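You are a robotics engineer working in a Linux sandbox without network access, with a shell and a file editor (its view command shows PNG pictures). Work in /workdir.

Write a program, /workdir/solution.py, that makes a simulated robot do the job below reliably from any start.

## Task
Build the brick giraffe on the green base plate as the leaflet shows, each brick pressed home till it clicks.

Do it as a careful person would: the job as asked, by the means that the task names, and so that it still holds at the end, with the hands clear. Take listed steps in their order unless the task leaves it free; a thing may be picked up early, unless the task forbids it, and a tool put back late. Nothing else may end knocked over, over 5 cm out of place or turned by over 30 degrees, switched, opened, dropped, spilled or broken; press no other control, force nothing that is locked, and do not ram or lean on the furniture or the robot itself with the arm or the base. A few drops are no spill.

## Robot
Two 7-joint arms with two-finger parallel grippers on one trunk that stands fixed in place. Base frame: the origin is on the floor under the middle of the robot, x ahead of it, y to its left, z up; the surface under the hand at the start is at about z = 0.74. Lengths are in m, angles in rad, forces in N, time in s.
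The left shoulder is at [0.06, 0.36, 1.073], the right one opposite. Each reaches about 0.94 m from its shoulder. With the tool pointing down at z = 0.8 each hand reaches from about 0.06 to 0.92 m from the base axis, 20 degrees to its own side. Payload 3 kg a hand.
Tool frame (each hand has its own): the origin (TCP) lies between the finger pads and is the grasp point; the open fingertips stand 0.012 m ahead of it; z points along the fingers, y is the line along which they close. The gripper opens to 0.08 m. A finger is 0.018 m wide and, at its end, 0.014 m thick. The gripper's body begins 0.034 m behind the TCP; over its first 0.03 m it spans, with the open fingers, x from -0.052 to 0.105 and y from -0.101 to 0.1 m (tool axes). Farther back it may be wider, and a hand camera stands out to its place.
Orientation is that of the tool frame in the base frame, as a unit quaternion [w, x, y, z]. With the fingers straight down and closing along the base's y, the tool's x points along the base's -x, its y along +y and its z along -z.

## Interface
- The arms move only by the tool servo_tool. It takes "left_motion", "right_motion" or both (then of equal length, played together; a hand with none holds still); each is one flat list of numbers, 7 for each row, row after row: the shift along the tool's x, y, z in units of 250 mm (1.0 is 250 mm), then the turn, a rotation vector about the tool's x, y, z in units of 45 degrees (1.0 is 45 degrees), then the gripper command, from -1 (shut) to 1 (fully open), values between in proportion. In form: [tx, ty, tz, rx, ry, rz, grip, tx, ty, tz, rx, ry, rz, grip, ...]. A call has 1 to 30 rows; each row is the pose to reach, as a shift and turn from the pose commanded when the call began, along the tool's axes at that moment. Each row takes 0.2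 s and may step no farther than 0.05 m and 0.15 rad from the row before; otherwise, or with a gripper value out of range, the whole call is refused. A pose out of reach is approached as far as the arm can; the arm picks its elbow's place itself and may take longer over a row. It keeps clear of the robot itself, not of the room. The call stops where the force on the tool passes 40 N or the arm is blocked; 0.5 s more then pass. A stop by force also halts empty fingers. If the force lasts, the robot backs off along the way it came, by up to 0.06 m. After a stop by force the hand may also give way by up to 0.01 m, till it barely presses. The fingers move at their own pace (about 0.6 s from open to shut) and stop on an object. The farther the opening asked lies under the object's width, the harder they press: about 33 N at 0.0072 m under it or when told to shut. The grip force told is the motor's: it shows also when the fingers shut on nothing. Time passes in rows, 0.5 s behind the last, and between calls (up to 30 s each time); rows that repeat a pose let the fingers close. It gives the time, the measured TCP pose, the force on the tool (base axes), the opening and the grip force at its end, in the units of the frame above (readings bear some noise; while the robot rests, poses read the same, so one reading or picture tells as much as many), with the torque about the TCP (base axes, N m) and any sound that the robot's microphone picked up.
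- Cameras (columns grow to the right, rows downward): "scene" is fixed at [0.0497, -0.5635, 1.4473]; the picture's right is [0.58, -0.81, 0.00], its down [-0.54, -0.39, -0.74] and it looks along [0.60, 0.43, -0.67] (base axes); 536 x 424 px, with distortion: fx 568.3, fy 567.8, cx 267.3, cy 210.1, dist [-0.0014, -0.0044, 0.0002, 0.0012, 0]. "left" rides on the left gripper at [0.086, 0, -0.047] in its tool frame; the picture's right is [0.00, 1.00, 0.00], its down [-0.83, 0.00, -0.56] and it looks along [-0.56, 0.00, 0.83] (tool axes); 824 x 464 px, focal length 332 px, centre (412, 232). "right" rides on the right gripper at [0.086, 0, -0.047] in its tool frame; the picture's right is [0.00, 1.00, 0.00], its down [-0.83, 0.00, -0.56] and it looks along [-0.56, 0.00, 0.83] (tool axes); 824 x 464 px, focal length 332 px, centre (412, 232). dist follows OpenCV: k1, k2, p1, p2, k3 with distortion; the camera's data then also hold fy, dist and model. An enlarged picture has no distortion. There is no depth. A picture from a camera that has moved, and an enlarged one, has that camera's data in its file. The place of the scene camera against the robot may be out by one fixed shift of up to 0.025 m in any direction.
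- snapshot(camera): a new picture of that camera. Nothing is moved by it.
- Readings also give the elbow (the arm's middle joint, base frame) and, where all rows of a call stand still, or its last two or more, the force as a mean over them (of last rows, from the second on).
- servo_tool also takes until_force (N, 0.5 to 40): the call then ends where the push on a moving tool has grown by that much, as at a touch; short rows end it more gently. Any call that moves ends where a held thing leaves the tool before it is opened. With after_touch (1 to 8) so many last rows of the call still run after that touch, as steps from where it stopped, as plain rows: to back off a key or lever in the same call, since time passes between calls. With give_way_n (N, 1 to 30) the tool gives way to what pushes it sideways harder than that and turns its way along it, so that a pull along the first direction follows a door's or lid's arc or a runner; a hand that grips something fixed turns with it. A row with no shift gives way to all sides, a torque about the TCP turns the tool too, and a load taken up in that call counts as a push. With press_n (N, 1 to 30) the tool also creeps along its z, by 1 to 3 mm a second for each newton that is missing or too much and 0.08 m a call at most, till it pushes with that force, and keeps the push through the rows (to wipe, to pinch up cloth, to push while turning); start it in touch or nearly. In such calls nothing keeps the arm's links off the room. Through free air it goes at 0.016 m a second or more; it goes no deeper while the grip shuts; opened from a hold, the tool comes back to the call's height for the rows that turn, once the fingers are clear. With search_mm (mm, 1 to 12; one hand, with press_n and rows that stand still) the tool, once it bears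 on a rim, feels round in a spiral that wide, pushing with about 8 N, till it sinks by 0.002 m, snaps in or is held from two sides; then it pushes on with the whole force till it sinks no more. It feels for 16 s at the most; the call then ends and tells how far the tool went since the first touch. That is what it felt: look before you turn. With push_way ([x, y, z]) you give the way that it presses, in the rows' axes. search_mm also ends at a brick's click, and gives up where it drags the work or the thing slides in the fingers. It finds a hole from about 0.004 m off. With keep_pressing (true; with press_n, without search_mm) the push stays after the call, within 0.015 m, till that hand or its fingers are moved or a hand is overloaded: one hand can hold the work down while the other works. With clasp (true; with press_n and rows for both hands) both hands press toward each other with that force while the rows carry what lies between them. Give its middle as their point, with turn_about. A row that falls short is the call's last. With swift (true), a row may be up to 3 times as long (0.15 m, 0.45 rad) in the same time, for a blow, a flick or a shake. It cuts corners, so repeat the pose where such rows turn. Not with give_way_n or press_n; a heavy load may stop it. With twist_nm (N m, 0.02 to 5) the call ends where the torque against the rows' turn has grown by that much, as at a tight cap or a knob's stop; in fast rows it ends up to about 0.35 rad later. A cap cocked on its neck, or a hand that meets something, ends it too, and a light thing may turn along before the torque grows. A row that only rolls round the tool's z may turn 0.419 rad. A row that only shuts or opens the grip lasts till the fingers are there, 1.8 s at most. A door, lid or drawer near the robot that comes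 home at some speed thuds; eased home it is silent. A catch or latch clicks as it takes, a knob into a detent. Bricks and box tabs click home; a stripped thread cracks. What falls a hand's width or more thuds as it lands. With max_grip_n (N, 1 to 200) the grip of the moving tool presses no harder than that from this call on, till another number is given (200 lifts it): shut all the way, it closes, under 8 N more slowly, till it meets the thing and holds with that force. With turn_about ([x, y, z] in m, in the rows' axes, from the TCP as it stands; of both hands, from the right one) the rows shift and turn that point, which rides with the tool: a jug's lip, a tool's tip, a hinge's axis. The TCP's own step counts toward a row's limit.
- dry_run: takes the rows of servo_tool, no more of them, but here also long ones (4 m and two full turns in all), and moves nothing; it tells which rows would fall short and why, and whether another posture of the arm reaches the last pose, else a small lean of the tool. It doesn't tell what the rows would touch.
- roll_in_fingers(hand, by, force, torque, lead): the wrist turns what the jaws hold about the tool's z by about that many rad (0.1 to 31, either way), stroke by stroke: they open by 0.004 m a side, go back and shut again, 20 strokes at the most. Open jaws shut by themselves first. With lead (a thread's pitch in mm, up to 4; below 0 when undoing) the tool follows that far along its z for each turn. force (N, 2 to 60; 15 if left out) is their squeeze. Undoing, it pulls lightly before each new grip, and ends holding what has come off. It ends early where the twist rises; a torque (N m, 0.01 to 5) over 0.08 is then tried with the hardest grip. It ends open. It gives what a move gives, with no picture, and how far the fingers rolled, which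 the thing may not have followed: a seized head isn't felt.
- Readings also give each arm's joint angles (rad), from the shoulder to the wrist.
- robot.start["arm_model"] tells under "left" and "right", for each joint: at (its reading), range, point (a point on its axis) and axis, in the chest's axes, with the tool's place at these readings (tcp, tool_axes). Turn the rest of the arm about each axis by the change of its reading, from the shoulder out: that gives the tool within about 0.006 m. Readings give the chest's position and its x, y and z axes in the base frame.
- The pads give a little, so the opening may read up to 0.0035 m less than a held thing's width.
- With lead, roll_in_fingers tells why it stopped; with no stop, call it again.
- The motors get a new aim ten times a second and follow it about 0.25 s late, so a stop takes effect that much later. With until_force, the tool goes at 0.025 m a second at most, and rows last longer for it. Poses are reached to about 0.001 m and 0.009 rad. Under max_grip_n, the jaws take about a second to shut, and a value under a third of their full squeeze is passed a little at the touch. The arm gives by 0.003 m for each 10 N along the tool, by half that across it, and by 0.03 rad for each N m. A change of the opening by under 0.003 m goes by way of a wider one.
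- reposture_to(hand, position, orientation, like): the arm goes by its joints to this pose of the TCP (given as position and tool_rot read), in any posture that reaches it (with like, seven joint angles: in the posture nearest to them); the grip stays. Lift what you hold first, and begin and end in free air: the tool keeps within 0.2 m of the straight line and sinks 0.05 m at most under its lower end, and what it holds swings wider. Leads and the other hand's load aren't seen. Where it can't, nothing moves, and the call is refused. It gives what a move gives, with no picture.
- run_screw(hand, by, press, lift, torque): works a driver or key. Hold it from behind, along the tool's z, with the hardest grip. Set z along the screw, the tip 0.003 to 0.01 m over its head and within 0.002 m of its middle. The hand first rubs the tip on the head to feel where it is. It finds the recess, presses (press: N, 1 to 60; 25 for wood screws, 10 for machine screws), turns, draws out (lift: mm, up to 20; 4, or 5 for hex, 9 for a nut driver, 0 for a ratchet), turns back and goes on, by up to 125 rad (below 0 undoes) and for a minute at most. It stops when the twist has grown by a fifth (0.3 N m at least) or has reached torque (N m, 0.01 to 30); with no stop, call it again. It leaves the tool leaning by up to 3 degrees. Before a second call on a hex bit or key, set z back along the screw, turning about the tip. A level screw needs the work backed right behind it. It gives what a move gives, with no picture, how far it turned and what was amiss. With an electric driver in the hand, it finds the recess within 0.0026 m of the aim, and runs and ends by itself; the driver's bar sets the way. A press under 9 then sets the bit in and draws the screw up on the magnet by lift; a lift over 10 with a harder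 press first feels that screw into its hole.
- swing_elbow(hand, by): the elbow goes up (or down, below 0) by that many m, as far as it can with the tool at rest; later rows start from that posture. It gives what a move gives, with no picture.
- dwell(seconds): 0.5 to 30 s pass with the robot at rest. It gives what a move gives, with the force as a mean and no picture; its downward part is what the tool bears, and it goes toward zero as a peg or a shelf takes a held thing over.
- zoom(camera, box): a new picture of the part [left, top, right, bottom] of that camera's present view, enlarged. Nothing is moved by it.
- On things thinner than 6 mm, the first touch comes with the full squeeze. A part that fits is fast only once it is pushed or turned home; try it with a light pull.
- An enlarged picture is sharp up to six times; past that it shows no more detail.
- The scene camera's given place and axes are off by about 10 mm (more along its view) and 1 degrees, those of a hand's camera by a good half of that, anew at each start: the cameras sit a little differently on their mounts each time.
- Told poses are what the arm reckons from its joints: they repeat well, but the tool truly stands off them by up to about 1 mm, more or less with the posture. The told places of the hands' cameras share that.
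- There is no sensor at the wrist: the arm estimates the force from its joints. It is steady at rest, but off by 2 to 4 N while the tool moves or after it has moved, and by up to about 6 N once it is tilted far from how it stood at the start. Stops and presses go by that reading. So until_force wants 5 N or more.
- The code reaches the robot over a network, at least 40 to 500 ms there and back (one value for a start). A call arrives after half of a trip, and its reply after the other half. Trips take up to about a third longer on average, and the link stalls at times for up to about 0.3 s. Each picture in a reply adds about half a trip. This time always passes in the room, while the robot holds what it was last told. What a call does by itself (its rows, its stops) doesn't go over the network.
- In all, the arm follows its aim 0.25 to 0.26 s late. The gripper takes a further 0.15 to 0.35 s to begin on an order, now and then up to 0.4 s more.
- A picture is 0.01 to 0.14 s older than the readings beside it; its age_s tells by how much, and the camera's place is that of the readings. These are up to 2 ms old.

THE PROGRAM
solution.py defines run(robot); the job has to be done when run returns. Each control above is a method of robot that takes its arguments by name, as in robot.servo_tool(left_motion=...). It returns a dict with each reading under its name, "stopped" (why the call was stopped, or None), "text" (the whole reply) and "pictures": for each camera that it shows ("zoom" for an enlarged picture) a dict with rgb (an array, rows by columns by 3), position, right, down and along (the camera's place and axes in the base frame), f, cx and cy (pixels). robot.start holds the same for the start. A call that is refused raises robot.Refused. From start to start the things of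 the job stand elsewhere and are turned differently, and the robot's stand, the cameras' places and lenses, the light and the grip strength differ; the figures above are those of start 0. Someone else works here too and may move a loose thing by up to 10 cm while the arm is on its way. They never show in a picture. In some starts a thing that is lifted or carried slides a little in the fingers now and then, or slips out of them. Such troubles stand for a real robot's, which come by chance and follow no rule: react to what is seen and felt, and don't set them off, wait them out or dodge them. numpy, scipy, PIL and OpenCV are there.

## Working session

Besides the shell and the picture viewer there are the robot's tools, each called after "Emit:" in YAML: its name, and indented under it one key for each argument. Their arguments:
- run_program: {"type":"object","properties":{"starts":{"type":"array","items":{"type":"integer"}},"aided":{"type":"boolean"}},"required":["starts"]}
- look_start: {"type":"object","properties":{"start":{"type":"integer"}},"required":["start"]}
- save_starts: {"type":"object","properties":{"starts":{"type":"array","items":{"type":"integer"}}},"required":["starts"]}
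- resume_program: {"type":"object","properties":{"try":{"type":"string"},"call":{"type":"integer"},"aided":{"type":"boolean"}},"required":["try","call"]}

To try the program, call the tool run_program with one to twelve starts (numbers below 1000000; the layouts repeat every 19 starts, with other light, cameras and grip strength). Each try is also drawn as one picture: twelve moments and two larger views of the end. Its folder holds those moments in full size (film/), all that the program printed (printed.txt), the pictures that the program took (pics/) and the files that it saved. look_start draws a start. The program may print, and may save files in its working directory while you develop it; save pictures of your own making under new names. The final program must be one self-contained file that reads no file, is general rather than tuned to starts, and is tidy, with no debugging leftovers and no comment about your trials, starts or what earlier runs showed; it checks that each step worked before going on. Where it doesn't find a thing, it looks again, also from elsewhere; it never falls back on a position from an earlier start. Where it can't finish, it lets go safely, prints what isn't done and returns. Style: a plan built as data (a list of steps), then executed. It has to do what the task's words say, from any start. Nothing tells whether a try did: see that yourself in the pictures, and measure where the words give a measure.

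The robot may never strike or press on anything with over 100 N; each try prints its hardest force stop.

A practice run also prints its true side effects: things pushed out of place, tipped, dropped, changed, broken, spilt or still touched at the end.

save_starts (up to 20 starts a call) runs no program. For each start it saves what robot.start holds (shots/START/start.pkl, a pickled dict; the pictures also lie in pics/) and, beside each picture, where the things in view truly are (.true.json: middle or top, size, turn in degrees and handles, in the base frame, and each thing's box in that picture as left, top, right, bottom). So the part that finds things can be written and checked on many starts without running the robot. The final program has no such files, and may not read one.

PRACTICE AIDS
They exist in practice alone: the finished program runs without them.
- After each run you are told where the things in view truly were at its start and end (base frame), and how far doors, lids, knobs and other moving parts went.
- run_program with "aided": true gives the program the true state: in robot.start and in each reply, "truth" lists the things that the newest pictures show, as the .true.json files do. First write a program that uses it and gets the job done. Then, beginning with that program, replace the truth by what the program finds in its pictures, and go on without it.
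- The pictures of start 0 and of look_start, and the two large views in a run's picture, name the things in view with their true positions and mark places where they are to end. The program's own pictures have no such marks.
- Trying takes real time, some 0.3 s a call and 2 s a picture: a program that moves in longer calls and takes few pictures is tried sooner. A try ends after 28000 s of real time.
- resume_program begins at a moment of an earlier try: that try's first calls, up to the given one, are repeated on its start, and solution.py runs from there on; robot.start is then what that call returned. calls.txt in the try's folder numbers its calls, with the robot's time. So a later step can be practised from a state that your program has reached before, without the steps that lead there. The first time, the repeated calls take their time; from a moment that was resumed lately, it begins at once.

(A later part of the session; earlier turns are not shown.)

```bash
cd /workdir; cat dev/src/e_scene.py
```

```text
# ----------------------------------------------------------------- the scene and the room in it

TRAY_THICKNESS = 0.009
RIM_WIDTH, RIM_HEIGHT = 0.008, 0.004
LEAFLET_LENGTH, LEAFLET_LEAN = 0.3, np.radians(30)
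FOREARM_DEPTH, FOREARM_WIDTH = 0.075, 0.12
# How far round the tray, to the robot and the right, then ahead and to the left, bricks are sought.
SURROUNDINGS = np.array([[0.16, 0.1], [0.2, 0.25]])
ROOM_TO_THE_WALL = 0.27


def grid(half, z, spacing):
    return box_corners(*(np.linspace(-h, h, 2 + int(2 * h / spacing)) for h in half), np.atleast_1d(z))


def height_of(kind):
    return shape_of(kind).corners[:, 2].max()


@functools.cache
def cover_of(kind, level=True):
    """Points all over the top of a brick, or all over it where it is not level; a patch of
    unknown kind counts as large."""
    if kind is None:
        return grid((0.02, 0.02), 2 * PITCH, 0.006)
    heights = np.linspace(height_of(kind), 0, 1 if level else 4)
    if kind == "horn":
        return np.vstack([circle(0, 0, z, HORN_RADIUS, 16)[0] for z in heights])
    return grid(half_size(kind), heights, 0.006)


def over(pose, kind, point, margin):
    """Whether the point lies over the foot of a brick of that kind and pose."""
    return (abs(apply(inverse(pose), point)[:2]) < half_size(kind) + margin).all()


def one_and_the_same(a, b):
    """Whether two sightings lie so close that they cannot be of two bricks."""
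    margin = 0.006 if a.kind and b.kind else 0.014
    return any(over(p.pose, p.kind or "2x2", q.centre, margin) and abs((q.centre - p.centre) @ p.pose[:3, 2]) < LAYER
               for p, q in ((a, b), (b, a)))


def hand_boxes(shut, opened, margin=0.0, load=None):
    """The low and high corners of boxes, endless toward the wrist, that hold the hand with its
    fingers anywhere between two openings, and its load (corners in the tool's frame)."""
    boxes = [((-0.055, -0.105), (0.048, 0.105), -0.03), ((0.0, -0.038), (0.109, 0.038), -0.03),
             ((-0.095, -0.095), (0.095, 0.095), -0.09)]
    for front, thickness in ((0.0128, 0.0163), (-0.004, 0.021), (-0.012, 0.028), (-0.022, 0.038)):
        inner, outer = shut / 2, opened / 2 + thickness
        boxes += [((-0.0113, inner), (0.0113, outer), front), ((-0.0113, -outer), (0.0113, -inner), front)]
    if load is not None:
        boxes.append((load[:, :2].min(0), load[:, :2].max(0), load[:, 2].max()))
    return (np.array([(*low, -np.inf) for low, _, _ in boxes]) - margin,
            np.array([(*high, front) for _, high, front in boxes]) + margin)


def front_corners(boxes):
    low, high = boxes
    return np.vstack([np.column_stack([x[:, 0], y[:, 1], high[:, 2]]) for x, y in product((low, high), repeat=2)])


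def clearance(boxes, local):
    """The least distance, up to 0.01 m, from the boxes to points in the tool's frame."""
    outside = np.maximum(np.maximum(boxes[0] - local[:, None], local[:, None] - boxes[1]), 0)
    return np.sqrt((outside ** 2).sum(2).min(initial=0.01 ** 2))


class Scene:
    """What is known of the things on the table, and the tool poses at which something went wrong."""

    def __init__(self, plate):
        self.plate, self.floor, self.built, self.bricks, self.mishaps = plate, plate[2, 3], 0, [], []
        self.tray = self.tray_half = self.leaflet = self.fixtures = None

    def note_furniture(self, pictures, masks):
        """Finds the tray, and tells whether it did, and the leaflet; where that is not seen, a wide
        one right behind the tray stands for it."""
        found = find_tray(pictures, masks, self.plate)
        if found is None:
            return False
        self.tray, self.tray_half = found
        a, b = self.tray_half + RIM_WIDTH / 2
        rims = [apply(shift(x, y), grid(half, RIM_HEIGHT, 0.006)) for side in (-1, 1)
                for x, y, half in ((side * a, 0, (RIM_WIDTH / 2, b)), (0, side * b, (a, RIM_WIDTH / 2)))]
        foot, half_width = find_leaflet(pictures, masks, *found) or (self.tray @ shift(a + 0.03), b + 0.1)
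        sheet = foot @ shift(z=-TRAY_THICKNESS) @ turn(y=LEAFLET_LEAN - np.pi / 2) @ shift(LEAFLET_LENGTH / 2)
        half = LEAFLET_LENGTH / 2, max(half_width, 0.21) + 0.01
        self.leaflet = apply(sheet, grid(half, (-0.01, 0), 1))
        self.fixtures = np.vstack([apply(self.tray, np.vstack(rims)), apply(sheet, grid(half, 0.003, 0.012))])
        return True

    def note_plate(self, views):
        """Follows the plate if the pictures, with their masks, show that it has been moved."""
        model = model_after(self.built)
        fits = [find_plate(*view, self.floor, model) for view in views
                if view[0].holds(view[0].project(self.plate[:3, 3]), 0)]
        if any(fits):
            pose = max(filter(None, fits), key=merit_of).pose
            if self.built == 0 and pose[:3, 0] @ self.plate[:3, 0] < 0:
                pose = pose @ turn(z=np.pi)
            if gap(pose, self.plate) > 0.003 or abs(wrap(heading(pose) - heading(self.plate))) > 0.03:
                self.plate = pose
        self.plate = upright(*self.plate[:2, 3], self.floor, heading(self.plate))

    def note_bricks(self, picture, masks, focus=None):
        """Takes in the loose bricks of a picture; of two views of one brick the better counts."""
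        for brick in find_bricks(picture, masks, self.floors, self.model(), focus):
            if unblocked(brick.centre[None], picture.eye, solid(self.leaflet)[None])[0]:
                brick.pose = self.grounded(picture, brick.kind or "2x2", brick.pose)
                twins = [b for b in self.bricks if one_and_the_same(b, brick)]
                if all(brick.merit > b.merit for b in twins):
                    self.bricks = [b for b in self.bricks if b not in twins] + [brick]

    def model(self):
        """The shape of each brick that is built in."""
        return [placed(shape_of(step.kind), self.plate @ seat(step)) for step in PLAN[:self.built]]

    def in_view(self, hand, T, points, built=None):
        """The share of the points that the model leaves in view of the hand's camera at T."""
        model = model_after(self.built if built is None else built)
        eye = apply(inverse(self.plate) @ T, hand.mount[:3, 3])
        return unblocked(apply(inverse(self.plate), points), eye, model.solids).mean()

    def level(self, points):
        """The height of the tray's floor or of the table under the points."""
        on_tray = (abs(apply(inverse(self.tray), points)[..., :2]) < self.tray_half + RIM_WIDTH - 0.002).all(-1)
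        return self.tray[2, 3] - TRAY_THICKNESS * ~on_tray

    def floors(self, picture, pixel):
        """The heights on which a brick seen at the pixel may rest: the ground, then the model's tops."""
        uppermost = {(step.column, step.row): step for step in PLAN[:self.built]}.values()
        found = [self.level(picture.on_level(pixel, self.tray[2, 3] + LAYER / 2))]
        for pose, kind in [(self.plate, "plate")] + [(self.plate @ seat(step), step.kind) for step in uppermost]:
            top = pose[2, 3] + height_of(kind)
            if over(pose, kind, picture.on_level(pixel, top + LAYER / 2), 0.004):
                found.append(top)
        return found

    def grounded(self, picture, kind, pose):
        """A brick's pose, slid along the line of sight till it rests on the nearest floor."""
        corners, centre = apply(pose, shape_of(kind).corners), apply(pose, centre_of(kind))
        low, pixel = corners[:, 2].min(), picture.project(centre)
        ground = self.level(corners[corners[:, 2] < low + 0.001].mean(0))
        floor = min([ground] + self.floors(picture, pixel)[1:], key=lambda z: abs(z - low))
        return shift(*picture.on_level(pixel, floor + centre[2] - low) - centre) @ pose

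    def astray(self, brick):
        """Whether the brick has fallen over or lies on the plate."""
        return not is_level(brick.pose) or over(self.plate, "plate", brick.centre, 0.005)

    def stock(self):
        """For each colour and kind, how many more bricks are known than the plan still needs."""
        stock = Counter((brick.colour, brick.kind) for brick in self.bricks)
        stock.subtract((step.colour, step.kind) for step in PLAN[self.built:])
        return stock

    def doubtful(self):
        """The patches and spare bricks that have the colour of a missing brick, the likeliest first."""
        stock = self.stock()
        colours = {colour for colour, _ in -stock}
        found = [b for b in self.bricks if b.colour in colours and stock[b.colour, b.kind] > 0 and not b.checked
                 and (apply(inverse(self.tray), b.centre)[:2] * [[-1], [1]] < self.tray_half + SURROUNDINGS).all()]
        return sorted(found, key=lambda b: (b.merit, gap(b.pose, self.tray)))

    def parking(self, hand):
        """A place to wait over the tray's end, where neither the other arm nor a wall is."""
        y = self.tray[1, 3] + hand.sign * (self.tray_half[1] + 0.05)
        return upright(0.46, np.clip(y, -0.5, 0.5), 1.1, 0) @ DOWN

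    def open_to(self, hand, pose):
        """Whether the place lies well clear of where the other hand waits."""
        return hand.sign * (pose[1, 3] - self.tray[1, 3]) > 0.24 - self.tray_half[1]

    @contextlib.contextmanager
    def noting_mishap(self, T):
        try:
            yield
        except Trouble:
            self.mishaps.append(T)
            raise

    def went_wrong_at(self, T):
        """Whether the hand has had a mishap in this pose, or in it turned half round."""
        return any(np.linalg.norm(T[:3, 3] - M[:3, 3]) < 0.0028 and abs(T[:3, 1] @ M[:3, 1]) > 0.99
                   and T[:3, 2] @ M[:3, 2] > 0.99 for M in self.mishaps)

    def obstacles(self, without=(), built=None):
        """Points on top of everything but the given bricks, with so many steps built."""
        steps = PLAN[:self.built if built is None else built]
        model = [apply(self.plate @ seat(step), cover_of(step.kind)) for step in steps]
        loose = [apply(b.pose, cover_of(b.kind, is_level(b.pose))) for b in self.bricks if b not in without]
        return np.vstack([self.fixtures, apply(self.plate, cover_of("plate")), *model, *loose])

    def room(self, hand, T, boxes, obstacles):
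        """How much room the hand at T and its forearm leave, up to 0.01 m; 0 where they touch."""
        corners, wrist = apply(T, front_corners(boxes)), hand.wrist(T)
        outermost = np.vstack([corners, apply(T, (0, 0, -WRIST_BACK)) - [0, 0.08, 0]])
        rightmost = apply(inverse(self.tray), outermost)[:, 1].min()
        if (corners[:, 2] < self.level(corners)).any() or rightmost < -self.tray_half[1] - ROOM_TO_THE_WALL:
            return 0.0
        tall = obstacles[obstacles[:, 2] > wrist[2] - FOREARM_DEPTH, :2] - wrist[:2]
        back = -turn(z=hand.bearing(T))[:2, 0]
        if (np.linalg.norm(tall - np.clip(tall @ back, 0, 0.3)[:, None] * back, axis=1) < FOREARM_WIDTH).any():
            return 0.0
        near = (obstacles[:, 2] > corners[:, 2].min() - 0.01) & (abs(obstacles[:, :2] - T[:2, 3]) < 0.25).all(1)
        return clearance(boxes, apply(inverse(T), obstacles[near]))

    def with_room(self, hand, pose):
        """The pose, or one as near above it as the open hand has room and reach."""
        boxes, obstacles = hand_boxes(0, WIDE_OPEN, 0.02), self.obstacles()
        while pose[2, 3] < 1.2 and not self.room(hand, hand.within_reach(pose), boxes, obstacles):
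            pose = shift(z=0.01) @ pose
        return hand.within_reach(pose)

    def route(self, hand, goal, load=None):
        """The corners of the lowest free way from where the hand is to the goal."""
        start, obstacles = hand.tool, self.obstacles()
        boxes = hand_boxes(0, max(hand.opening, hand.asked_opening), 0.012, load)
        for height in np.arange(min(start[2, 3], goal[2, 3]), 1.25, 0.02):
            ends = [hand.within_reach(shift(z=height - T[2, 3]) @ T) if height > T[2, 3] else T for T in (start, goal)]
            if all(self.room(hand, T, boxes, obstacles) for T in hand.path(*ends, pace=0.015)):
                return [T for T in ends if T is not start and T is not goal] + [goal]
        raise Trouble("there is no free way for the hand")
```

```bash
cd /workdir; cat dev/src/g_builder.py
```

```text
# ------------------------------------------------------------------------------- doing the job

OVERVIEWS = [(0.48, 0.2), (0.58, 0.17), (0.4, 0.25)]
CALIBRATION_VIEWS = np.radians([(-70, -10), (0, 25), (80, 20), (160, 0)])
# Where, in the plate's x and y, a brick that did not go on is aimed at the following tries.
NUDGES = 0.0005 * np.array([(0, 0)] * 4 + [(1, 0), (-1, 0), (0, 1), (0, -1), (1, 1), (-1, -1), (1, -1), (-1, 1)])
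# The greatest heights over its seat of a brick that is home, that has found its studs, and that rests on them.
HOME, SUNK, RESTING = 0.0019, 0.003, 0.006
TRIES = 8


def pressing_forces(step):
    """The forces, in rising order, with which a step's brick is pressed."""
    return {"horn": (10, 16), "2x6": (30,), "2x3 slope": (30,)}.get(step.kind, (20, 30))


class Load:
    """A brick in a hand, with its pose in the tool's frame."""

    def __init__(self, grasp):
        self.hand, self.brick, self.grip = grasp.hand, grasp.brick, grasp.grip
        self.hold = inverse(self.hand.tool) @ self.brick.pose @ grasp.spin
        self.shape = shape_of(self.brick.kind)

    @property
    def pose(self):
        return self.hand.tool @ self.hold

    @property
    def gripped(self):
        return self.hand.opening > 0.008

    @property
    def blockers(self):
        return [placed(self.shape, self.pose).solids]

    def tool_for(self, pose):
        return pose @ inverse(self.hold)

    def measure(self, picture):
        """Finds how the brick sits in the fingers, in which it may have slid or swung."""
        fit = locate(picture, self.shape, [self.pose], 0.004, ANYHOW)
        if fit.support < CONVINCING:
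            slid = [picture.tool @ shift(z=z) @ turn(y=pitch) @ self.hold
                    for z in (-0.003, 0, 0.003, 0.006, 0.009) for pitch in np.arange(-0.4, 0.45, 0.1)]
            fit = max(fit, locate(picture, self.shape, slid, 0.008, ANYHOW, tries=4), key=lambda f: f.support)
        if fit.support < 0.45 or not self.gripped:
            raise Trouble("the brick in the hand is not to be made out")
        self.hold = inverse(picture.tool) @ fit.pose


class Builder:
    def __init__(self, robot):
        self.readings = dict(robot.start, clicks=0)
        self.hands = [Hand(robot, side, self.readings) for side in ("left", "right")]
        self.scene = None
        self.load = None
        self.given_up = 0

    # Moving

    def travel(self, hand, goal):
        """Moves the hand to the goal by a free way, with the other arm out of it."""
        for other in self.hands:
            if other is not hand:
                self.park(other)
        self.follow_route(hand, goal)

    def park(self, hand):
        if gap(hand.tool, self.scene.parking(hand)) > 0.03 or hand.tool[2, 3] < 1.05:
            self.follow_route(hand, self.scene.parking(hand))

    def follow_route(self, hand, goal):
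        loaded = self.load and self.load.hand is hand
        corners = apply(self.load.hold, self.load.shape.corners) if loaded else None
        hand.raise_elbow()
        reply = hand.move(*self.scene.route(hand, goal, corners))
        if loaded and not self.load.gripped:
            raise Trouble("the brick slipped out of the fingers")
        if reply["stopped"] or np.linalg.norm(hand.tool[:3, 3] - goal[:3, 3]) > 0.015:
            raise Trouble(f"the {hand.side} hand did not get where it was sent")

    def view_from(self, hand, pose):
        """A picture from the pose, or from as near it as there is room and reach."""
        hand.asked_opening = WIDE_OPEN
        self.travel(hand, self.scene.with_room(hand, pose))
        return hand.look()

    def view_of(self, point, tilt, distance, yaw=0.0):
        """A picture of the point by the nearer hand, and its colour masks."""
        hand = self.nearer_hand(point)
        picture = self.view_from(hand, hand.viewpoint(point, yaw, tilt, distance))
        return picture, colour_masks(picture, hand.tint)

    def nearer_hand(self, point):
        return min(self.hands, key=lambda hand: np.linalg.norm(point - hand.shoulder))

    # Looking

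    def prepare(self):
        self.take_bearings()
        for hand in sorted(self.hands, key=lambda hand: -gap(self.scene.plate, shift(*hand.shoulder))):
            self.calibrate(hand)
        self.survey()

    def take_bearings(self):
        """Finds the plate, the tray and the leaflet from high above."""
        pictures, masks, floor = [], [], TABLE + TRAY_THICKNESS
        for x, y in OVERVIEWS:
            for hand in sorted(self.hands, key=lambda hand: hand.sign * hand.tool[1, 3]):
                hand.raise_elbow()
                hand.move(shift(z=max(1.1 - hand.tool[2, 3], 0)) @ hand.tool,
                          upright(x, y * hand.sign, 1.1, 0) @ turn(y=0.26) @ DOWN)
            fits = []
            for hand in self.hands:
                pictures.append(hand.look())
                hand.tint = grey_of(pictures[-1])
                masks.append(colour_masks(pictures[-1], hand.tint))
                fits.append(find_plate(pictures[-1], masks[-1], floor, model_after(0)))
            if any(fits):
                plate = max(filter(None, fits), key=merit_of).pose
                scene = Scene(upright(*plate[:2, 3], floor, heading(plate)))
                if scene.note_furniture(pictures, masks):
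                    self.scene = scene
                    return
        raise Trouble("the base plate on its tray is not to be seen")

    def calibrate(self, hand):
        """Finds how the camera sits on the hand from four views of the plate; each view is fitted
        once more where all of them together put the plate."""
        scene, model, views = self.scene, model_after(0), []
        guesses = [shift(z=z) @ T for z in (-0.009, -0.003, 0.003, 0.009) for T in turned(scene.plate, (-0.015, 0.015))]
        for angle, tilt in CALIBRATION_VIEWS:
            yaw = hand.bearing(scene.plate) - hand.sign * angle
            picture = self.view_from(hand, hand.viewpoint(scene.plate[:3, 3], yaw, tilt, 0.19))
            fit = on_right_studs(picture, model, locate(picture, model, guesses, 0.016, ANYHOW, tries=3), ANYHOW)
            views.append((picture, fit))
        for _ in range(2):
            sightings = [(picture.tool, inverse(picture.camera) @ fit.pose)
                         for picture, fit in views if fit.support > 0.5]
            if len(sightings) < 3:
                raise Trouble("the base plate is not where it was seen")
            mount, plate, misfit = solve_mount(hand.mount, sightings, TABLE + TRAY_THICKNESS)
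            views = [(picture, refine(picture, model, picture.camera @ inverse(picture.tool @ mount) @ plate, ANYHOW))
                     for picture, _ in views]
        if misfit > 2:
            raise Trouble("the views of the base plate disagree")
        hand.mount, scene.plate, scene.floor = mount, plate, plate[2, 3]

    def survey(self):
        """Finds everything anew; while bricks are missing it looks more closely, round the model
        and from farther on."""
        scene = self.scene
        lanes = np.linspace(-0.28, 0.44, 4)
        if gap(self.hands[0].tool, scene.parking(self.hands[0])) > 0.03:
            lanes = lanes[::-1]
        views = [self.view_of(apply(scene.tray, (-0.04, y, 0)), 0.26, 0.35) for y in lanes]
        scene.note_plate(views)
        scene.note_furniture(*zip(*views))
        scene.bricks = []
        for view in views:
            scene.note_bricks(*view)
        self.clear_up_doubts()
        plate, hand = scene.plate[:3, 3], self.nearer_hand(scene.plate[:3, 3])
        further = [(plate, 0.15, 0.28, hand.bearing(scene.plate) - hand.sign * angle) for angle in (-1.2, 0.9, 3.0)]
        further += [(apply(scene.tray, (x, y, 0)), 0.4, 0.33) for x in (0.12, -0.2) for y in lanes[::-1]]
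        for view in further:
            if -scene.stock():
                scene.note_bricks(*self.view_of(*view))
                self.clear_up_doubts()

    def clear_up_doubts(self):
        for _ in range(6):
            for brick in self.scene.doubtful()[:1]:
                self.inspect(brick)

    def inspect(self, brick):
        """Looks closely at what lies where a brick was seen, from a side that the model leaves free."""
        scene, centre = self.scene, brick.centre
        hand, around = self.nearer_hand(centre), centre + box_corners((-0.02, 0.02), (-0.02, 0.02), (0.01,))

        def drawback(pose):
            distance = np.linalg.norm((pose @ hand.mount)[:3, 3] - centre)
            return distance - 0.3 * scene.in_view(hand, pose, around) + 0.02 * abs(heading(pose))

        yaws = hand.bearing(brick.pose) - hand.sign * (WRIST_MIDDLE + np.linspace(-2.1, 2.1, 5))
        poses = [scene.with_room(hand, hand.viewpoint(centre, yaw, 0.3, 0.19)) for yaw in yaws]
        picture = self.view_from(hand, min(poses, key=drawback))
        scene.bricks.remove(brick)
        scene.note_bricks(picture, colour_masks(picture, hand.tint), centre)
        for found in scene.bricks:
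            found.checked |= np.linalg.norm(found.centre - centre) < 0.035

    def pinpoint(self, hand, brick):
        """Measures a loose brick from just above it; tells whether it is and lies as was thought."""
        scene, kind, before = self.scene, brick.kind, brick.pose
        reach, blockers = np.linalg.norm(half_size(kind)) + 0.015, [shape.solids[:1] for shape in scene.model()]
        picture = hand.look(brick.centre + box_corners((-reach, reach), (-reach, reach), (-0.012, 0.012)))
        fit = locate(picture, shape_of(kind), turned(before, (0, -0.06, 0.06)), 0.012, STANDING, blockers)
        fit = with_lean(picture, kind, fit, blockers)
        for other, pose in look_alikes(kind, fit.pose):
            rival = locate(picture, shape_of(other), [pose], 0.006, STANDING, blockers)
            if rival.support > CONVINCING and merit_of(rival) > 1.05 * merit_of(fit):
                brick.kind, fit = other, rival
        if fit.support < (0.5 if brick.checked else 0.6):
            if not brick.checked:
                self.inspect(brick)
            if brick.checked or -scene.stock():
                raise Trouble("the brick is not where it was seen")
            return False
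        brick.pose = scene.grounded(picture, brick.kind, fit.pose)
        turned_by = np.linalg.norm(rotvec(inverse(before) @ brick.pose))
        return brick.kind == kind and gap(brick.pose, before) < 0.004 and turned_by < 0.12

    def look_at_seat(self, step):
        load = self.load
        round_seat = apply(self.scene.plate @ seat(step), box_corners((-0.035, 0.035), (-0.03, 0.03), (-LAYER, 0)))
        return load.hand.look(np.vstack([round_seat, apply(load.pose, load.shape.corners)]) if step.layer else None)

    def sight(self, step):
        """Measures, in one picture, the brick in the hand and the model under it. As the studs of a plate
        that has been moved may fit as well, the bricks on it must also fit, and no fit a stud aside do better."""
        scene, load, picture = self.scene, self.load, self.look_at_seat(step)
        load.measure(picture)
        point = seat(step)[:3, 3]
        model = part_near(model_after(scene.built), point, 0.07 if step.layer else 0.2)
        fit = locate(picture, model, [scene.plate], 0.006, STANDING, load.blockers)
        bricks = part_near(bricks_after(scene.built), point, 0.07) if step.layer else model
        if (min(fit.support, picture.support(picture.outline(bricks, fit.pose, load.blockers))) < 0.42
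                or gap(on_right_studs(picture, model, fit, STANDING, load.blockers).pose, fit.pose) > PITCH / 2):
            raise Trouble("the model is not where it was")
        scene.plate = fit.pose

    def stayed_or_lifted(self, lift):
        """How well the model is seen to stand where it stood, and how well to have come along with the hand's lift."""
        plate, model, picture = self.scene.plate, model_after(self.scene.built), self.load.hand.look()
        stayed = locate(picture, model, [plate], 0.004, STANDING, self.load.blockers)
        lifted = locate(picture, model, [lift @ plate], 0.004, ANYHOW, self.load.blockers)
        return stayed.support * (np.linalg.norm((stayed.pose - plate)[:3, 3]) < 0.005), lifted.support

    # Handling

    def pick(self, grasp):
        """Takes the brick; gives False where a near look calls for another grasp."""
        hand, brick = grasp.hand, grasp.brick
        hand.asked_opening = grasp.opening
        self.travel(hand, shift(z=0.03) @ brick.pose @ grasp.spin @ grasp.grip.pose)
        if not self.pinpoint(hand, brick):
            return False
        goal = brick.pose @ grasp.spin @ grasp.grip.pose
        with self.scene.noting_mishap(goal):
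            hand.move(shift(z=0.021) @ goal, goal, pace=0.011, until_force=9)
            if hand.tool[2, 3] > goal[2, 3] + 0.0025:
                raise Trouble("the fingers met something on the way down")
            hand.set_fingers(0)
            self.load = Load(grasp)
            self.scene.bricks.remove(brick)
            if not self.load.gripped or hand.opening > grasp.grip.width + 0.004:
                raise Trouble("the fingers did not get hold of the brick")
        return True

    def lay_down(self, pose):
        """Sets the brick down in the pose, and looks how it lies if it was to topple from there."""
        load, brick, level = self.load, self.load.brick, is_level(pose)
        goal = load.tool_for(pose)
        with self.scene.noting_mishap(goal):
            self.travel(load.hand, shift(z=0.02) @ goal)
            load.hand.move(shift(z=-0.003 * level) @ goal, pace=0.003, until_force=6)
            if load.hand.tool[2, 3] > goal[2, 3] + 0.014:
                raise Trouble("something is in the way where the brick was to be laid")
        x, y, _ = apply(load.pose, centre_of(brick.kind))
        brick.pose = shift(x, y, self.scene.tray[2, 3]) @ resting(brick.kind, frame(pose[:3, :3]))
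        brick.merit, brick.checked, brick.laid_at = 0.0, False, self.scene.built
        self.scene.bricks.append(brick)
        self.release()
        if not level:
            self.inspect(brick)

    def release(self):
        load, self.load = self.load, None
        load.hand.let_go(max(load.grip.width, load.hand.opening) + 0.012)

    def lower(self, step, nudge):
        """Sets the brick on its studs, coming down a little aside of any neighbour."""
        scene, load = self.scene, self.load
        goal = load.tool_for(scene.plate @ shift(*nudge) @ seat(step))
        if load.hand.out_of_reach(goal) or goal[2, 2] > -np.cos(0.3):
            raise Trouble("the brick sits too badly in the fingers")
        aside = np.zeros(3)
        for other in PLAN[:scene.built]:
            way = scene.plate[:3, :3] @ (seat(step) - seat(other))[:3, 3]
            if other.layer == step.layer and np.linalg.norm(way) < 2.5 * PITCH:
                aside += 0.002 * way / np.linalg.norm(way)
        beside = [shift(*aside) @ shift(z=z) @ goal for z in (0.028, 0.011)] if aside.any() else []
        load.hand.descend(beside, goal)
        if not load.gripped:
            raise Trouble("the brick slipped out of the fingers")

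    def height_over(self, step, anew=False):
        """How high the brick in the hand is over its seat; anew, after a look at how it sits in the fingers."""
        if anew:
            with contextlib.suppress(Trouble):
                self.load.measure(self.look_at_seat(step))
        return (inverse(self.scene.plate @ seat(step)) @ self.load.pose)[2, 3]

    def loose_joints(self):
        """How many of the bricks that are built in have not been heard to click and stay."""
        return self.scene.built - self.readings["clicks"]

    def set_on(self, step, nudge):
        """Lowers the brick and presses it; tells whether it has gone onto its studs. A horn is not
        pressed while it rests on its stud, as that would shove the giraffe's head aside."""
        hand, clicks = self.load.hand, self.readings["clicks"]
        self.lower(step, nudge)
        highest = SUNK if step.kind == "horn" else RESTING
        if self.height_over(step, anew=self.height_over(step) > RESTING - 0.001) < highest:
            for force in pressing_forces(step):
                hand.press(force, travel=np.clip(self.height_over(step), 0, SUNK))
                if self.readings["clicks"] > clicks or self.height_over(step) > SUNK:
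                    break
        clicked = self.readings["clicks"] > clicks
        signs_disagree = clicked != (self.height_over(step) < HOME)
        return self.height_over(step, anew=signs_disagree) < (SUNK if clicked else HOME)

    def caught(self, step):
        """Lifts a little a brick that seems to have missed its studs. If the model comes along, the
        brick is on them after all: both are set back, and it is pressed in."""
        hand, low = self.load.hand, self.load.hand.tool
        for _ in range(3):
            if hand.tool[2, 3] < low[2, 3] + 0.011:
                hand.move(shift(z=0.013) @ low, pace=0.004)
        stayed, lifted = self.stayed_or_lifted(hand.tool @ inverse(low))
        if stayed > max(0.42, lifted - 0.06):
            return False
        hand.move(shift(z=-0.002) @ low, pace=0.002, until_force=6)
        hand.press(pressing_forces(step)[-1], travel=SUNK)
        return self.height_over(step, anew=True) < HOME or lifted > 0.5

    def press_home(self, step):
        """Lets the brick go; while a joint is loose, it is gripped and pressed again, amid and toward its ends."""
        load, hand = self.load, self.load.hand
        self.load, opening = None, load.grip.width + 0.012
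        length = np.clip(half_size(step.kind)[0] - 0.016, 0, 0.032)
        hand.let_go(opening)
        for x in (0, length, -length):
            if self.loose_joints() <= self.given_up:
                break
            goal = self.scene.plate @ seat(step) @ shift(x) @ load.grip.pose
            if not hand.move(shift(z=0.02) @ goal, goal, pace=0.011, until_force=9)["stopped"]:
                hand.set_fingers(0)
                if not load.gripped:
                    hand.let_go(opening)
                    self.scene.built -= 1
                    raise Trouble("the brick did not stay on its studs")
                hand.press(pressing_forces(step)[-1])
            hand.let_go(opening)
        self.given_up = self.loose_joints()

    def build_in(self, step):
        scene, load = self.scene, self.load
        for nudge in NUDGES:
            self.travel(load.hand, shift(z=HOVER) @ load.tool_for(scene.plate @ seat(step)))
            self.sight(step)
            self.given_up = min(self.given_up, self.loose_joints())
            if self.set_on(step, nudge) or self.caught(step):
                scene.built += 1
                self.press_home(step)
                return
            load.hand.move(shift(z=0.025) @ load.hand.tool, pace=0.01)
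        raise Trouble("the brick does not go onto its studs")

    def carry_out(self, index):
        """Does one step of the plan, first righting or laying aside any brick that calls for it."""
        for _ in range(14):
            if self.scene.built > index:
                return
            grasp, spot = next_action(self.scene, self.hands)
            if self.pick(grasp):
                self.build_in(PLAN[index]) if spot is None else self.lay_down(spot)
        raise Trouble("no brick comes to hand")

    def free_hands(self):
        """Lays down what a hand still holds; after two vain tries, it is let go where it is."""
        for _ in range(2):
            if (load := self.load) and load.gripped:
                grip = load.grip._replace(pose=inverse(load.hold))
                for spot in islice(free_spots(self.scene, load.hand, load.brick, grip, True), 1):
                    with contextlib.suppress(Trouble):
                        self.lay_down(spot)
        if self.load:
            self.release()

    def recover(self):
        self.free_hands()
        self.survey()

    def withdraw(self):
        if self.scene:
            self.free_hands()
            for hand in self.hands:
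                self.park(hand)


def persist(action, recovery=None):
    """Tries the action till it works, with the recovery between tries; tells whether it did."""
    for attempt in range(TRIES):
        try:
            if attempt and recovery:
                recovery()
            action()
            return True
        except Trouble as trouble:
            print(f"  trouble: {trouble}")
    return False


def run(robot):
    builder = Builder(robot)
    if persist(builder.prepare):
        for index in range(len(PLAN)):
            if not persist(functools.partial(builder.carry_out, index), builder.recover):
                break
    persist(builder.withdraw)
    done = builder.scene.built if builder.scene else 0
    if done and builder.loose_joints() > 0:
        print(f"perhaps not done: {builder.loose_joints()} of the joints were not heard to click home")
    for step in PLAN[done:]:
        print(f"not done: leaflet step {step.number}, {step.colour} {step.kind}")
    print(f"{done} of {len(PLAN)} bricks are built in")
```

```bash
cd /workdir; cat dev/src/f_planner.py
```

```text
# ------------------------------------------------------------------------------- choosing grasps

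GRIP_HEIGHT = 0.0185
HOVER = 0.04
ROUGH_PITCHES = (0.1, 0.3, 0.42, 0.55, 0.65, -0.4, -0.6, -0.75, -0.9, -1.0, -1.1)

# The tool's pose in a brick's frame, the brick's width between the fingers, how awkward that is,
# and the pose over the ground in which the brick is let go again.
Grip = namedtuple("Grip", "pose width cost rest")
# A grip on a brick that is first turned into itself (spin), and the opening on the way down.
Grasp = namedtuple("Grasp", "hand brick spin grip opening cost")


def usable(kind, proposals):
    """Those of the (pose, cost, rest) proposals in which the brick fits in the hand, as grips; a
    rest is raised a little where the hand would otherwise touch the ground."""
    found = []
    for pose, cost, rest in proposals:
        local = apply(inverse(pose), cover_of(kind, False))
        width = 2 * abs(local[abs(local[:, 0]) < 0.02, 1]).max()
        drop = max(0.0005 - apply(rest @ pose, front_corners(hand_boxes(width, width + 0.012)))[:, 2].min(), 0)
        if width < WIDE_OPEN - 0.014 and local[:, 2].min() > -0.029 and drop < 0.035:
            found.append(Grip(pose, width, cost + 50 * drop, shift(z=drop) @ rest))
    return found


def grips(kind, quarter_turns, offsets, lifts, pitches=(0,)):
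    """Grips on a standing brick; the offsets, of which the first is best, run along the fingers' width."""
    return usable(kind, [
        (turn(z=k * np.pi / 2) @ shift(x * (1 if k < 2 else -1), 0, GRIP_HEIGHT + lift) @ turn(y=pitch) @ DOWN,
         abs(pitch) + 40 * lift + (lift < 0) + 20 * abs(x - offsets[0]), np.eye(4))
        for pitch, lift, x, k in product(pitches, lifts, offsets, quarter_turns)])


@functools.cache
def pressing_grips(step):
    return grips(step.kind, (0, 1, 2, 3) if step.kind in ("2x2", "horn") else (0, 2), [step.grip], (0, 0.003))


@functools.cache
def carrying_grips(kind):
    """Grips that may also be off centre, lengthwise, high (beside the rim) or pitched (far away)."""
    lifts, pitches, asides = (0, 0.004, 0.008), (0, -0.2, 0.2, -0.37, 0.37, 0.55, 0.7), (0, -0.009, 0.009)
    if "slope" in kind:
        back = -half_size(kind)[0]
        by_the_lip = [grip for lift, pitch in ((-0.004, 0), (-0.003, 0.2), (-0.002, 0.37), (-0.001, 0.55))
                      for grip in grips(kind, (1, 3), asides, (lift,), {pitch, -pitch})]
        return grips(kind, (0, 2), (back + 0.012, back + 0.005), lifts, pitches) + by_the_lip
    offsets = {"2x6": (0, -0.02, 0.02, -0.036, 0.036), "horn": (0,)}.get(kind, asides)
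    return grips(kind, (0, 1) if kind == "2x3" else (0,), offsets, lifts, pitches)


def tips(kind, attitude):
    """The turns about y that make a brick so turned topple toward its foot when let go, with their cost."""
    angles = np.arange(0, np.pi, 0.035)
    corners = apply(attitude, shape_of(kind).corners - centre_of(kind))
    heights = (np.outer(np.sin(angles), corners[:, 0]) - np.outer(np.cos(angles), corners[:, 2])).max(1)
    sunk = np.maximum.accumulate(heights) - heights
    for depth, cost in ((0.0014, 0), (0.0005, 0.4)):
        past = (sunk > depth).argmax()
        rest = angles[past + (np.diff(heights[past:], append=1) > 0).argmax()]
        gain = (turn(y=rest) @ attitude)[2, 2] - attitude[2, 2]
        if past and gain > (-0.1 if kind == "2x6" else 0.3):
            yield angles[past], cost + 1.5 * (gain < 0.3)


def grip_heights(corners):
    return {0.0175, *(max(0.0175, corners[:, 2].max() - depth) for depth in (0, 0.008))}


def tumbling_grips(brick):
    """Grips across a level axis of a fallen brick, about which the wrist then tips it over."""
    kind, proposals = brick.kind, []
    for axis in np.vstack([np.eye(3), -np.eye(3)]):
        across = brick.pose[:3, :3] @ axis
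        if abs(across[2]) > 0.4 or (axis[2] and kind != "2x6"):
            continue
        ahead = np.cross(across, [0, 0, 1]) / np.linalg.norm(across[:2])
        attitude = frame(np.array([ahead, across, np.cross(ahead, across)]) @ brick.pose[:3, :3])
        lying = resting(kind, attitude)
        corners = apply(lying, shape_of(kind).corners)
        offsets = (0,) if "slope" in kind and axis[0] else (0, min(corners[:, 0].min() + 0.012, -0.005))
        for angle, cost in tips(kind, attitude):
            rest = resting(kind, turn(y=angle) @ attitude)
            proposals += [(inverse(lying) @ shift(x, 0, z) @ turn(y=pitch) @ turn(z=half) @ DOWN,
                           cost - 0.4 * pitch - 10 * x, rest) for x, z, pitch, half
                          in product(offsets, grip_heights(corners), np.arange(-0.9, 0.1, 0.15), (0, np.pi))]
    return usable(kind, proposals)


def rough_grips(brick):
    """Grips from any side, whichever way the brick lies, that only serve to get it into the open;
    where it lies close to the model, the fingertips take no more than its outer edge."""
    lying, proposals = resting(brick.kind, frame(brick.pose[:3, :3])), []
    shape = placed(shape_of(brick.kind), lying)
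    highest = shape.corners[:, 2].max() + 0.003
    for angle, pitch in product(np.arange(24) * np.pi / 12, ROUGH_PITCHES):
        yaw = turn(z=heading(lying) + angle)
        way, attitude = np.sign(pitch) * yaw[:3, 0], yaw @ turn(y=pitch) @ DOWN
        edge = (shape.corners @ way).max() + 0.002
        for back, z in product((0, 0.011, edge), grip_heights(shape.corners) | {highest}):
            T = shift(*back * way[:2], z) @ attitude
            if not unblocked(apply(T, [(0, -0.06, 0.009)]), apply(T, (0, 0.06, 0.009)), shape.solids)[0]:
                cost = 4 + 0.5 * abs(pitch) + 40 * back + 0.5 * abs(np.sin(2 * angle)) + 0.6 * (z == highest)
                proposals.append((inverse(lying) @ T, cost, lying))
    return usable(brick.kind, proposals)


def awkwardness(hand, T):
    """Grows toward the ends of the arm's reach and of the wrist's range."""
    return 6 * max(hand.stretch(T) - 0.64, 0) + 0.3 * max(abs(hand.wrist_angle(T)) - 1.6, 0)


def spins_of(kind):
    return [turn(z=a) for a in np.arange(0, 6.2, np.pi / 6 if kind == "horn" else symmetry(kind))]


def grasps(scene, hands, brick, choices, obstacles, spins=(np.eye(4),)):
    """The ways to take the brick with one of the grips, the more promising first."""
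    options, top = [], brick.centre + box_corners((-0.01, 0.01), (-0.01, 0.01), (0.01,))
    for hand in hands:
        if scene.open_to(hand, brick.pose):
            options += [Grasp(hand, brick, spin, grip, None, grip.cost + awkwardness(hand, T))
                        for grip in choices for spin in spins if hand.reaches(T := brick.pose @ spin @ grip.pose)]
    for grasp in sorted(options, key=lambda option: option.cost):
        T, width = brick.pose @ grasp.spin @ grasp.grip.pose, grasp.grip.width
        for spare in (0.014, 0.007):
            room = scene.room(grasp.hand, T, hand_boxes(width, width + spare), obstacles)
            if room and not scene.went_wrong_at(T):
                tightness = 60 * max(0.003 - room, 0) + 40 * (0.014 - spare)
                hidden = 1 - scene.in_view(grasp.hand, shift(z=0.03) @ T, top)
                yield grasp._replace(opening=width + spare, cost=grasp.cost + tightness + hidden)
                break


def fits(scene, hand, pose, grip, obstacles):
    """Whether the hand can bring a brick to the pose and open there."""
    T, width = pose @ grip.pose, grip.width
    return (hand.reaches(T) and hand.reaches(shift(z=HOVER) @ T) and scene.open_to(hand, T)
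            and scene.room(hand, T, hand_boxes(width, width + 0.012), obstacles) > 0)


def building_grasps(scene, hands, brick, index):
    """The grasps with which a hand can both take the brick and press it on, as that step of the plan."""
    step, obstacles = PLAN[index], scene.obstacles([brick], index)
    goal = scene.plate @ seat(step)
    studs = apply(goal, grid(half_size(step.kind) / 2, 0.005, 1))
    for hand in hands if brick.stands else ():
        choices = [grip._replace(cost=grip.cost + awkwardness(hand, goal @ grip.pose)
                                 + 1 - scene.in_view(hand, shift(z=HOVER) @ goal @ grip.pose, studs, index))
                   for grip in pressing_grips(step) if fits(scene, hand, goal, grip, obstacles)]
        for grasp in grasps(scene, [hand], brick, choices, obstacles, spins_of(step.kind)):
            start, end = brick.pose @ grasp.spin @ grasp.grip.pose, goal @ grasp.grip.pose
            twist = abs(hand.twist_between(hand.tool, start)) + abs(hand.twist_between(start, end))
            waiting = hand.tool[2, 3] > 1.07
            yield grasp._replace(cost=grasp.cost + 0.04 * twist + 0.2 * waiting + gap(start, end))


def carrying_grasps(scene, hands, brick, built=None, without=(), roughly=False, count=4):
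    """The few best grasps that only have to lift the brick, or to tip a fallen one; the best first."""
    obstacles = scene.obstacles([brick, *without], built)
    if brick.stands and not roughly:
        found = grasps(scene, hands, brick, carrying_grips(brick.kind), obstacles, spins_of(brick.kind))
    else:
        found = grasps(scene, hands, brick, (rough_grips if roughly else tumbling_grips)(brick), obstacles)
    return sorted(islice(found, count), key=lambda grasp: grasp.cost)


def free_spots(scene, hand, brick, grip, for_long):
    """Poses on the tray where the hand can let the brick go: near the plate or, if it is to lie
    there for long, on the hand's own side and clear of the giraffe to come."""
    level = is_level(grip.rest)
    obstacles = scene.obstacles([brick], len(PLAN) if for_long and level else None)
    nearest, spots = cKDTree(obstacles[:, :2]).query, apply(scene.tray, grid(scene.tray_half - 0.03, 0, 0.015))
    wish = scene.plate[:3, 3] + for_long * np.array([-0.05, 0.28 * hand.sign, 0])
    spots = spots[np.argsort(np.linalg.norm(spots - wish, axis=1))]
    for need in (0.015,) if level else (0.035, 0.018):
        for spot in spots[nearest(spots[:, :2])[0] > need + 0.007]:
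            for angle in (0, 0.7, -0.7, 1.4, -1.4, 2.1, -2.1):
                yaw = hand.bearing(shift(*spot)) - hand.sign * WRIST_MIDDLE + angle - heading(grip.rest @ grip.pose)
                pose = upright(*spot, yaw) @ grip.rest
                if (nearest(apply(pose, cover_of(brick.kind, level))[:, :2])[0].min() > need
                        and not scene.went_wrong_at(pose @ grip.pose) and fits(scene, hand, pose, grip, obstacles)):
                    yield pose


def handy(scene, hands, brick):
    """Whether the brick can be built in from where it lies, however late that may be."""
    steps = [k for k, step in enumerate(PLAN) if (step.colour, step.kind) == (brick.colour, brick.kind)]
    return any(building_grasps(scene, hands, brick, steps[-1]))


def endangered(scene, hands, brick, next_brick):
    """Whether building the next brick in would make it harder to get at this one."""
    now = carrying_grasps(scene, hands, brick)
    later = carrying_grasps(scene, hands, brick, scene.built + 1, [next_brick])
    return bool(now) and (not later or later[0].cost > now[0].cost + 0.15)


def surely(test, brick, spot):
    """Whether the test holds for the brick at the spot, even if it comes to lie a little off it."""
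    for x, y, angle in ((0, 0, 0), (0.003, 0, 0.04), (-0.003, 0, -0.04), (0, 0.003, -0.04), (0, -0.003, 0.04)):
        with brick.supposed_at(shift(x, y) @ turned(spot, [angle])[0]):
            if not test():
                return False
    return True


def righting(scene, hands, brick, spots):
    """A grasp and a free spot with which a fallen brick is tipped toward its foot, or None; spots
    remembers, for each way of letting go, the spot that was found."""
    for grasp in carrying_grasps(scene, hands, brick, count=24):
        way = grasp.hand, *np.round((grasp.grip.rest @ grasp.grip.pose)[2], 2)
        if way not in spots or spots[way] is not None:
            spots[way] = next(free_spots(scene, grasp.hand, brick, grasp.grip, True), None)
            if spots[way] is not None:
                return grasp, spots[way]
    return None


def better_place(scene, hands, brick, needed):
    """A grasp and a free spot for the brick, from which it can be built in if it is needed now; or None."""
    spots, on_plate = {}, over(scene.plate, "plate", brick.centre, 0.02)
    if not brick.stands and (found := righting(scene, hands, brick, spots)):
        return found
    roughly = not (brick.stands and carrying_grasps(scene, hands, brick))
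    for_long = roughly or not needed

    def serves():
        if not roughly:
            return for_long or any(building_grasps(scene, hands, brick, scene.built))
        if brick.stands or on_plate:
            return carrying_grasps(scene, hands, brick)
        return righting(scene, hands, brick, spots)

    options = [grasp for hand in hands for grasp in carrying_grasps(scene, [hand], brick, roughly=roughly)[:2]]
    for grasp in sorted(options, key=lambda option: option.cost):
        for spot in islice(free_spots(scene, grasp.hand, brick, grasp.grip, for_long), 40 if roughly else 300):
            if gap(spot, brick.pose) >= brick.stands * (0.08 if for_long else 0.02) and surely(serves, brick, spot):
                return grasp, spot
    return None


def in_the_way(scene, hands, wanted):
    """The other bricks, by how likely they keep the hands from a wanted one or from setting it down."""
    places = [scene.plate] if any(carrying_grasps(scene, hands, b) for b in wanted) else [b.pose for b in wanted]
    others = [b for b in scene.bricks if b.kind and b not in wanted and b.laid_at != scene.built]
    return sorted(others, key=lambda b: min(gap(b.pose, place) for place in places))[:5]


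def next_action(scene, hands):
    """The grasp to make next and the spot to let that brick go at; with no spot it is built in."""
    step = PLAN[scene.built]
    known = [b for b in scene.bricks if b.kind]
    wanted = [b for b in known if (b.colour, b.kind) == (step.colour, step.kind)]
    wanted.sort(key=lambda b: gap(b.pose, scene.plate))
    if not wanted:
        raise Trouble(f"no {step.colour} {step.kind} is to be seen")
    strays = [b for b in known if scene.astray(b)]
    awkward = [b for b in known if b.stands and not handy(scene, hands, b)]
    direct = min((grasp for brick in wanted for grasp in building_grasps(scene, hands, brick, scene.built)),
                 key=lambda g: g.cost - 0.5 * (g.brick in awkward) - 5 * (g.brick in strays), default=None)
    if direct:
        to_move = [b for b in awkward if b.laid_at != scene.built and endangered(scene, hands, b, direct.brick)]
    else:
        to_move = wanted + in_the_way(scene, hands, wanted)
    for brick in strays + to_move:
        if not (direct and brick is direct.brick):
            if found := better_place(scene, hands, brick, not direct and brick in wanted):
                return found
    if direct:
        return direct, None
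    scene.mishaps = []
    raise Trouble(f"no {step.colour} {step.kind} can be taken")
```

```bash
cd /workdir; sed -n 135,175p runs/026_start96/calls.txt | cut -c1-220; cat runs/026_start96/pics/151_zoom.json; cat dev/lib.py; cat dev/dbg.py
```

```text
135 317.6 s zoom
136 322.3 s servo_tool
137 324.8 s servo_tool
138 326.4 s servo_tool
139 330.1 s servo_tool
140 330.2 s snapshot
141 332.5 s servo_tool
142 332.6 s snapshot
143 335.0 s servo_tool
144 336.2 s swing_elbow
145 339.2 s servo_tool
146 339.3 s snapshot
147 341.7 s servo_tool
148 341.8 s snapshot
149 368.6 s servo_tool
150 371.8 s servo_tool
151 372.0 s zoom
152 374.4 s servo_tool
153 375.5 s servo_tool
154 378.3 s servo_tool
155 378.5 s zoom
156 383.2 s servo_tool
157 385.8 s servo_tool
158 387.5 s servo_tool
159 391.1 s servo_tool
160 391.2 s snapshot
161 393.4 s servo_tool
162 393.5 s snapshot
163 395.9 s servo_tool
164 398.9 s servo_tool
165 399.0 s snapshot
166 401.1 s servo_tool
167 401.3 s snapshot
168 419.7 s servo_tool
169 422.9 s servo_tool
170 423.1 s zoom
171 425.6 s servo_tool
172 426.8 s servo_tool
173 429.7 s servo_tool
174 429.8 s zoom
175 433.9 s servo_tool
{"position": [0.5489, 0.2405, 0.8436], "right": [0.8983, -0.4394, -0.0037], "down": [-0.3601, -0.741, 0.5668], "along": [-0.2517, -0.5078, -0.8238], "f": 350.2, "cx": 434.1, "cy": 234.1, "age_s": 0.024}import glob,os
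_d=os.path.dirname(os.path.abspath(__file__))
for _f in sorted(glob.glob(_d+'/src/*.py')): exec(compile(open(_f).read(),_f,'exec'))
np.set_printoptions(suppress=True,precision=2,linewidth=170)
def tool_of(st,h):
    q=st[h+'_tool_rot'];return frame(Rotation.from_quat([*q[1:],q[0]]).as_matrix(),st[h+'_position'])
def nominal():
    a=np.radians(34.3);return frame(np.array([[0,1,0],[-np.cos(a),0,-np.sin(a)],[-np.sin(a),0,np.cos(a)]]).T,[.086,0,-.0475])
def overlay(pic,items,sc=2,gam=1.0):
    im=cv2.resize((255*(pic.rgb/255)**gam).astype('u1'),None,fx=sc,fy=sc,interpolation=cv2.INTER_CUBIC)
    for uv,label in items:
        for u in uv: cv2.circle(im,tuple(int(x) for x in np.round((u+.5)*sc-.5)),1,(255,0,255),-1)
        if label and len(uv): cv2.putText(im,label,tuple(int(x) for x in uv.min(0)*sc),0,.5,(255,0,0),1,cv2.LINE_AA)
    return im
import pickle
def getlog(path): return pickle.load(open(path+'/log.pkl','rb'))
def pic_of(e):
    d=dict(e['pic'])
    if d['rgb'].ndim<3: d['rgb']=cv2.imdecode(d['rgb'],1)
    return Picture(d,e['tool'],e['mount'],e['opening'])
def show(T): return f'{np.round(T[:3,3]*1e3,1)} r{np.round(np.degrees(rotvec(T)),1)}'


import pickle,time,traceback,builtins
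LOG=[];TR=open('trace.txt','w');CUR={}
np.set_printoptions(suppress=True,precision=2,linewidth=190)
def show(T): return f'{np.round(T[:3,3]*1e3,1)} r{np.round(np.degrees(rotvec(T)),1)}'
def showt(T): return f'{np.round(T[:3,3]*1e3,1)} h{np.degrees(heading(T)):.1f} tilt{np.degrees(np.arccos(min(1,abs(T[2,2])))):.1f}'
def tr(*a):
    t=CUR['b'].hands[0].readings.get('time',0) if 'b' in CUR else 0
    TR.write(f'{t:7.1f} '+' '.join(map(str,a))+'\n');TR.flush()
def print(*a,**k): tr('PRINT',*a);builtins.print(*a,**k)
_init=Builder.__init__
def __init__(self,robot): _init(self,robot);CUR['b']=self
Builder.__init__=__init__
def state(sc): return None if sc is None else dict(vars(sc),fixtures=None,bricks=[dict(vars(x)) for x in sc.bricks])
_look=Hand.look
def look(self,points=None):
    pic=_look(self,points);b=CUR['b']
    LOG.append(dict(hand=self.side,time=self.readings['time'],pic=dict(rgb=cv2.imencode('.png',pic.rgb.astype('u1'))[1],f=pic.focal,cx=pic.centre[0],cy=pic.centre[1]),tool=pic.tool,mount=self.mount,opening=self.opening,tint=self.tint,elbow=self.read('elbow'),joints=self.read('joint angles'),scene=state(b.scene),load=b.load and (b.load.brick.kind,b.load.hold),where=[f.name for f in traceback.extract_stack()[-7:-1]]))
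    tr('    look',len(LOG)-1,self.side,f'f={pic.focal:.0f}')
    return pic
Hand.look=look
_play=Hand.play
def play(self,poses,**o):
    r=_play(self,poses,**o)
    tr('    play',self.side[0],len(poses),{k:v for k,v in o.items() if k!='push_way'} or '',showt(self.tool),'err',np.round((self.tool-poses[-1])[:3,3]*1e3,1),'F',np.round(self.read('contact_force'),1),'op',self.opening,'g',self.read('grip_force'),'STOP '+str(r['stopped'])[:70] if r['stopped'] else '','HEARD '+str(r.get('heard')) if r.get('heard') else '')
    return r
Hand.play=play
_sm=solve_mount
def solve_mount(m,s,f):
    r=_sm(m,s,f);tr('mount',len(s),show(r[0]),'plate',show(r[1]),round(r[2],2));return r
_loc=locate
def locate(picture,shape,guesses,*a,**k):
    f=_loc(picture,shape,guesses,*a,**k)
    w=traceback.extract_stack()[-2].name
    if w in('pinpoint','sight','measure','stayed_or_lifted') and not (w=='pinpoint' and len(guesses)==1): tr('    locate',w,f'sup {f.support:.2f} seen {f.seen:.2f}',show(inverse(guesses[0])@f.pose))
    return f
def wrap_method(name,before=None,after=None):
    old=getattr(Builder,name)
    def new(self,*a,**k):
        tr(name,before(self,*a,**k) if before else '')
        r=old(self,*a,**k)
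        if after: tr('  ->',name,after(self,r,*a,**k))
        return r
    setattr(Builder,name,new)
wrap_method('carry_out',lambda b,i:f'======== {i} {PLAN[i].colour} {PLAN[i].kind}')
wrap_method('pick',lambda b,g:f'{g.hand.side} {g.brick.colour} {g.brick.kind} {showt(g.brick.pose)} up {g.brick.pose[2,2]:.2f} grip {showt(g.grip.pose)} open {g.opening:.3f} cost {g.cost:.2f}')
wrap_method('lay_down',lambda b,p:showt(p))
wrap_method('survey',None,lambda b,r:f'plate {showt(b.scene.plate)} stock {dict((k,v) for k,v in b.scene.stock().items() if v)}')
wrap_method('sight',None,lambda b,r,s:f'plate {showt(b.scene.plate)} grip {showt(inverse(b.load.hold))}')
wrap_method('lower',None,lambda b,r,s,n:f'rel {show(inverse(b.scene.plate@seat(s))@b.load.pose)}')
wrap_method('set_on',None,lambda b,r,s,n:f'{r} rel {show(inverse(b.scene.plate@seat(s))@b.load.pose)}')
wrap_method('recover')
wrap_method('caught',None,lambda b,r,s:f'{r}')
wrap_method('press_home',None,lambda b,r,s:f'loose {b.loose_joints()}')
def brs(x): return f'{x.colour} {x.kind} {np.round(x.centre*1e3)} up {x.pose[2,2]:.2f} m{x.merit:.3f}'
wrap_method('inspect',lambda b,x:brs(x),lambda b,r,x:[brs(y) for y in b.scene.bricks if np.linalg.norm(y.centre-x.centre)<.05])
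_prep=Builder.prepare
def prepare(self):
    _prep(self);sc=self.scene;CUR['first']=dict(vars(sc),bricks=[dict(vars(x)) for x in sc.bricks])
Builder.prepare=prepare
def dump(b):
    sc=b.scene
    st=None if sc is None else dict(vars(sc),bricks=[vars(x) for x in sc.bricks])
    pickle.dump(dict(log=LOG,scene=CUR.get('first'),last=st,mounts={h.side:h.mount for h in b.hands}),open('log.pkl','wb'))
_run=run
def run(robot):
    t0=time.time()
    try: _run(robot)
    except Exception: print(traceback.format_exc()[-900:])
    finally:
        dump(CUR['b']);builtins.print('real',round(time.time()-t0),'sim',CUR['b'].hands[0].readings['time'])
_call=Hand.call
def call(self,control,**a):
    if self.readings['time']>2200: raise RuntimeError('time guard')
    return _call(self,control,**a)
Hand.call=call
```

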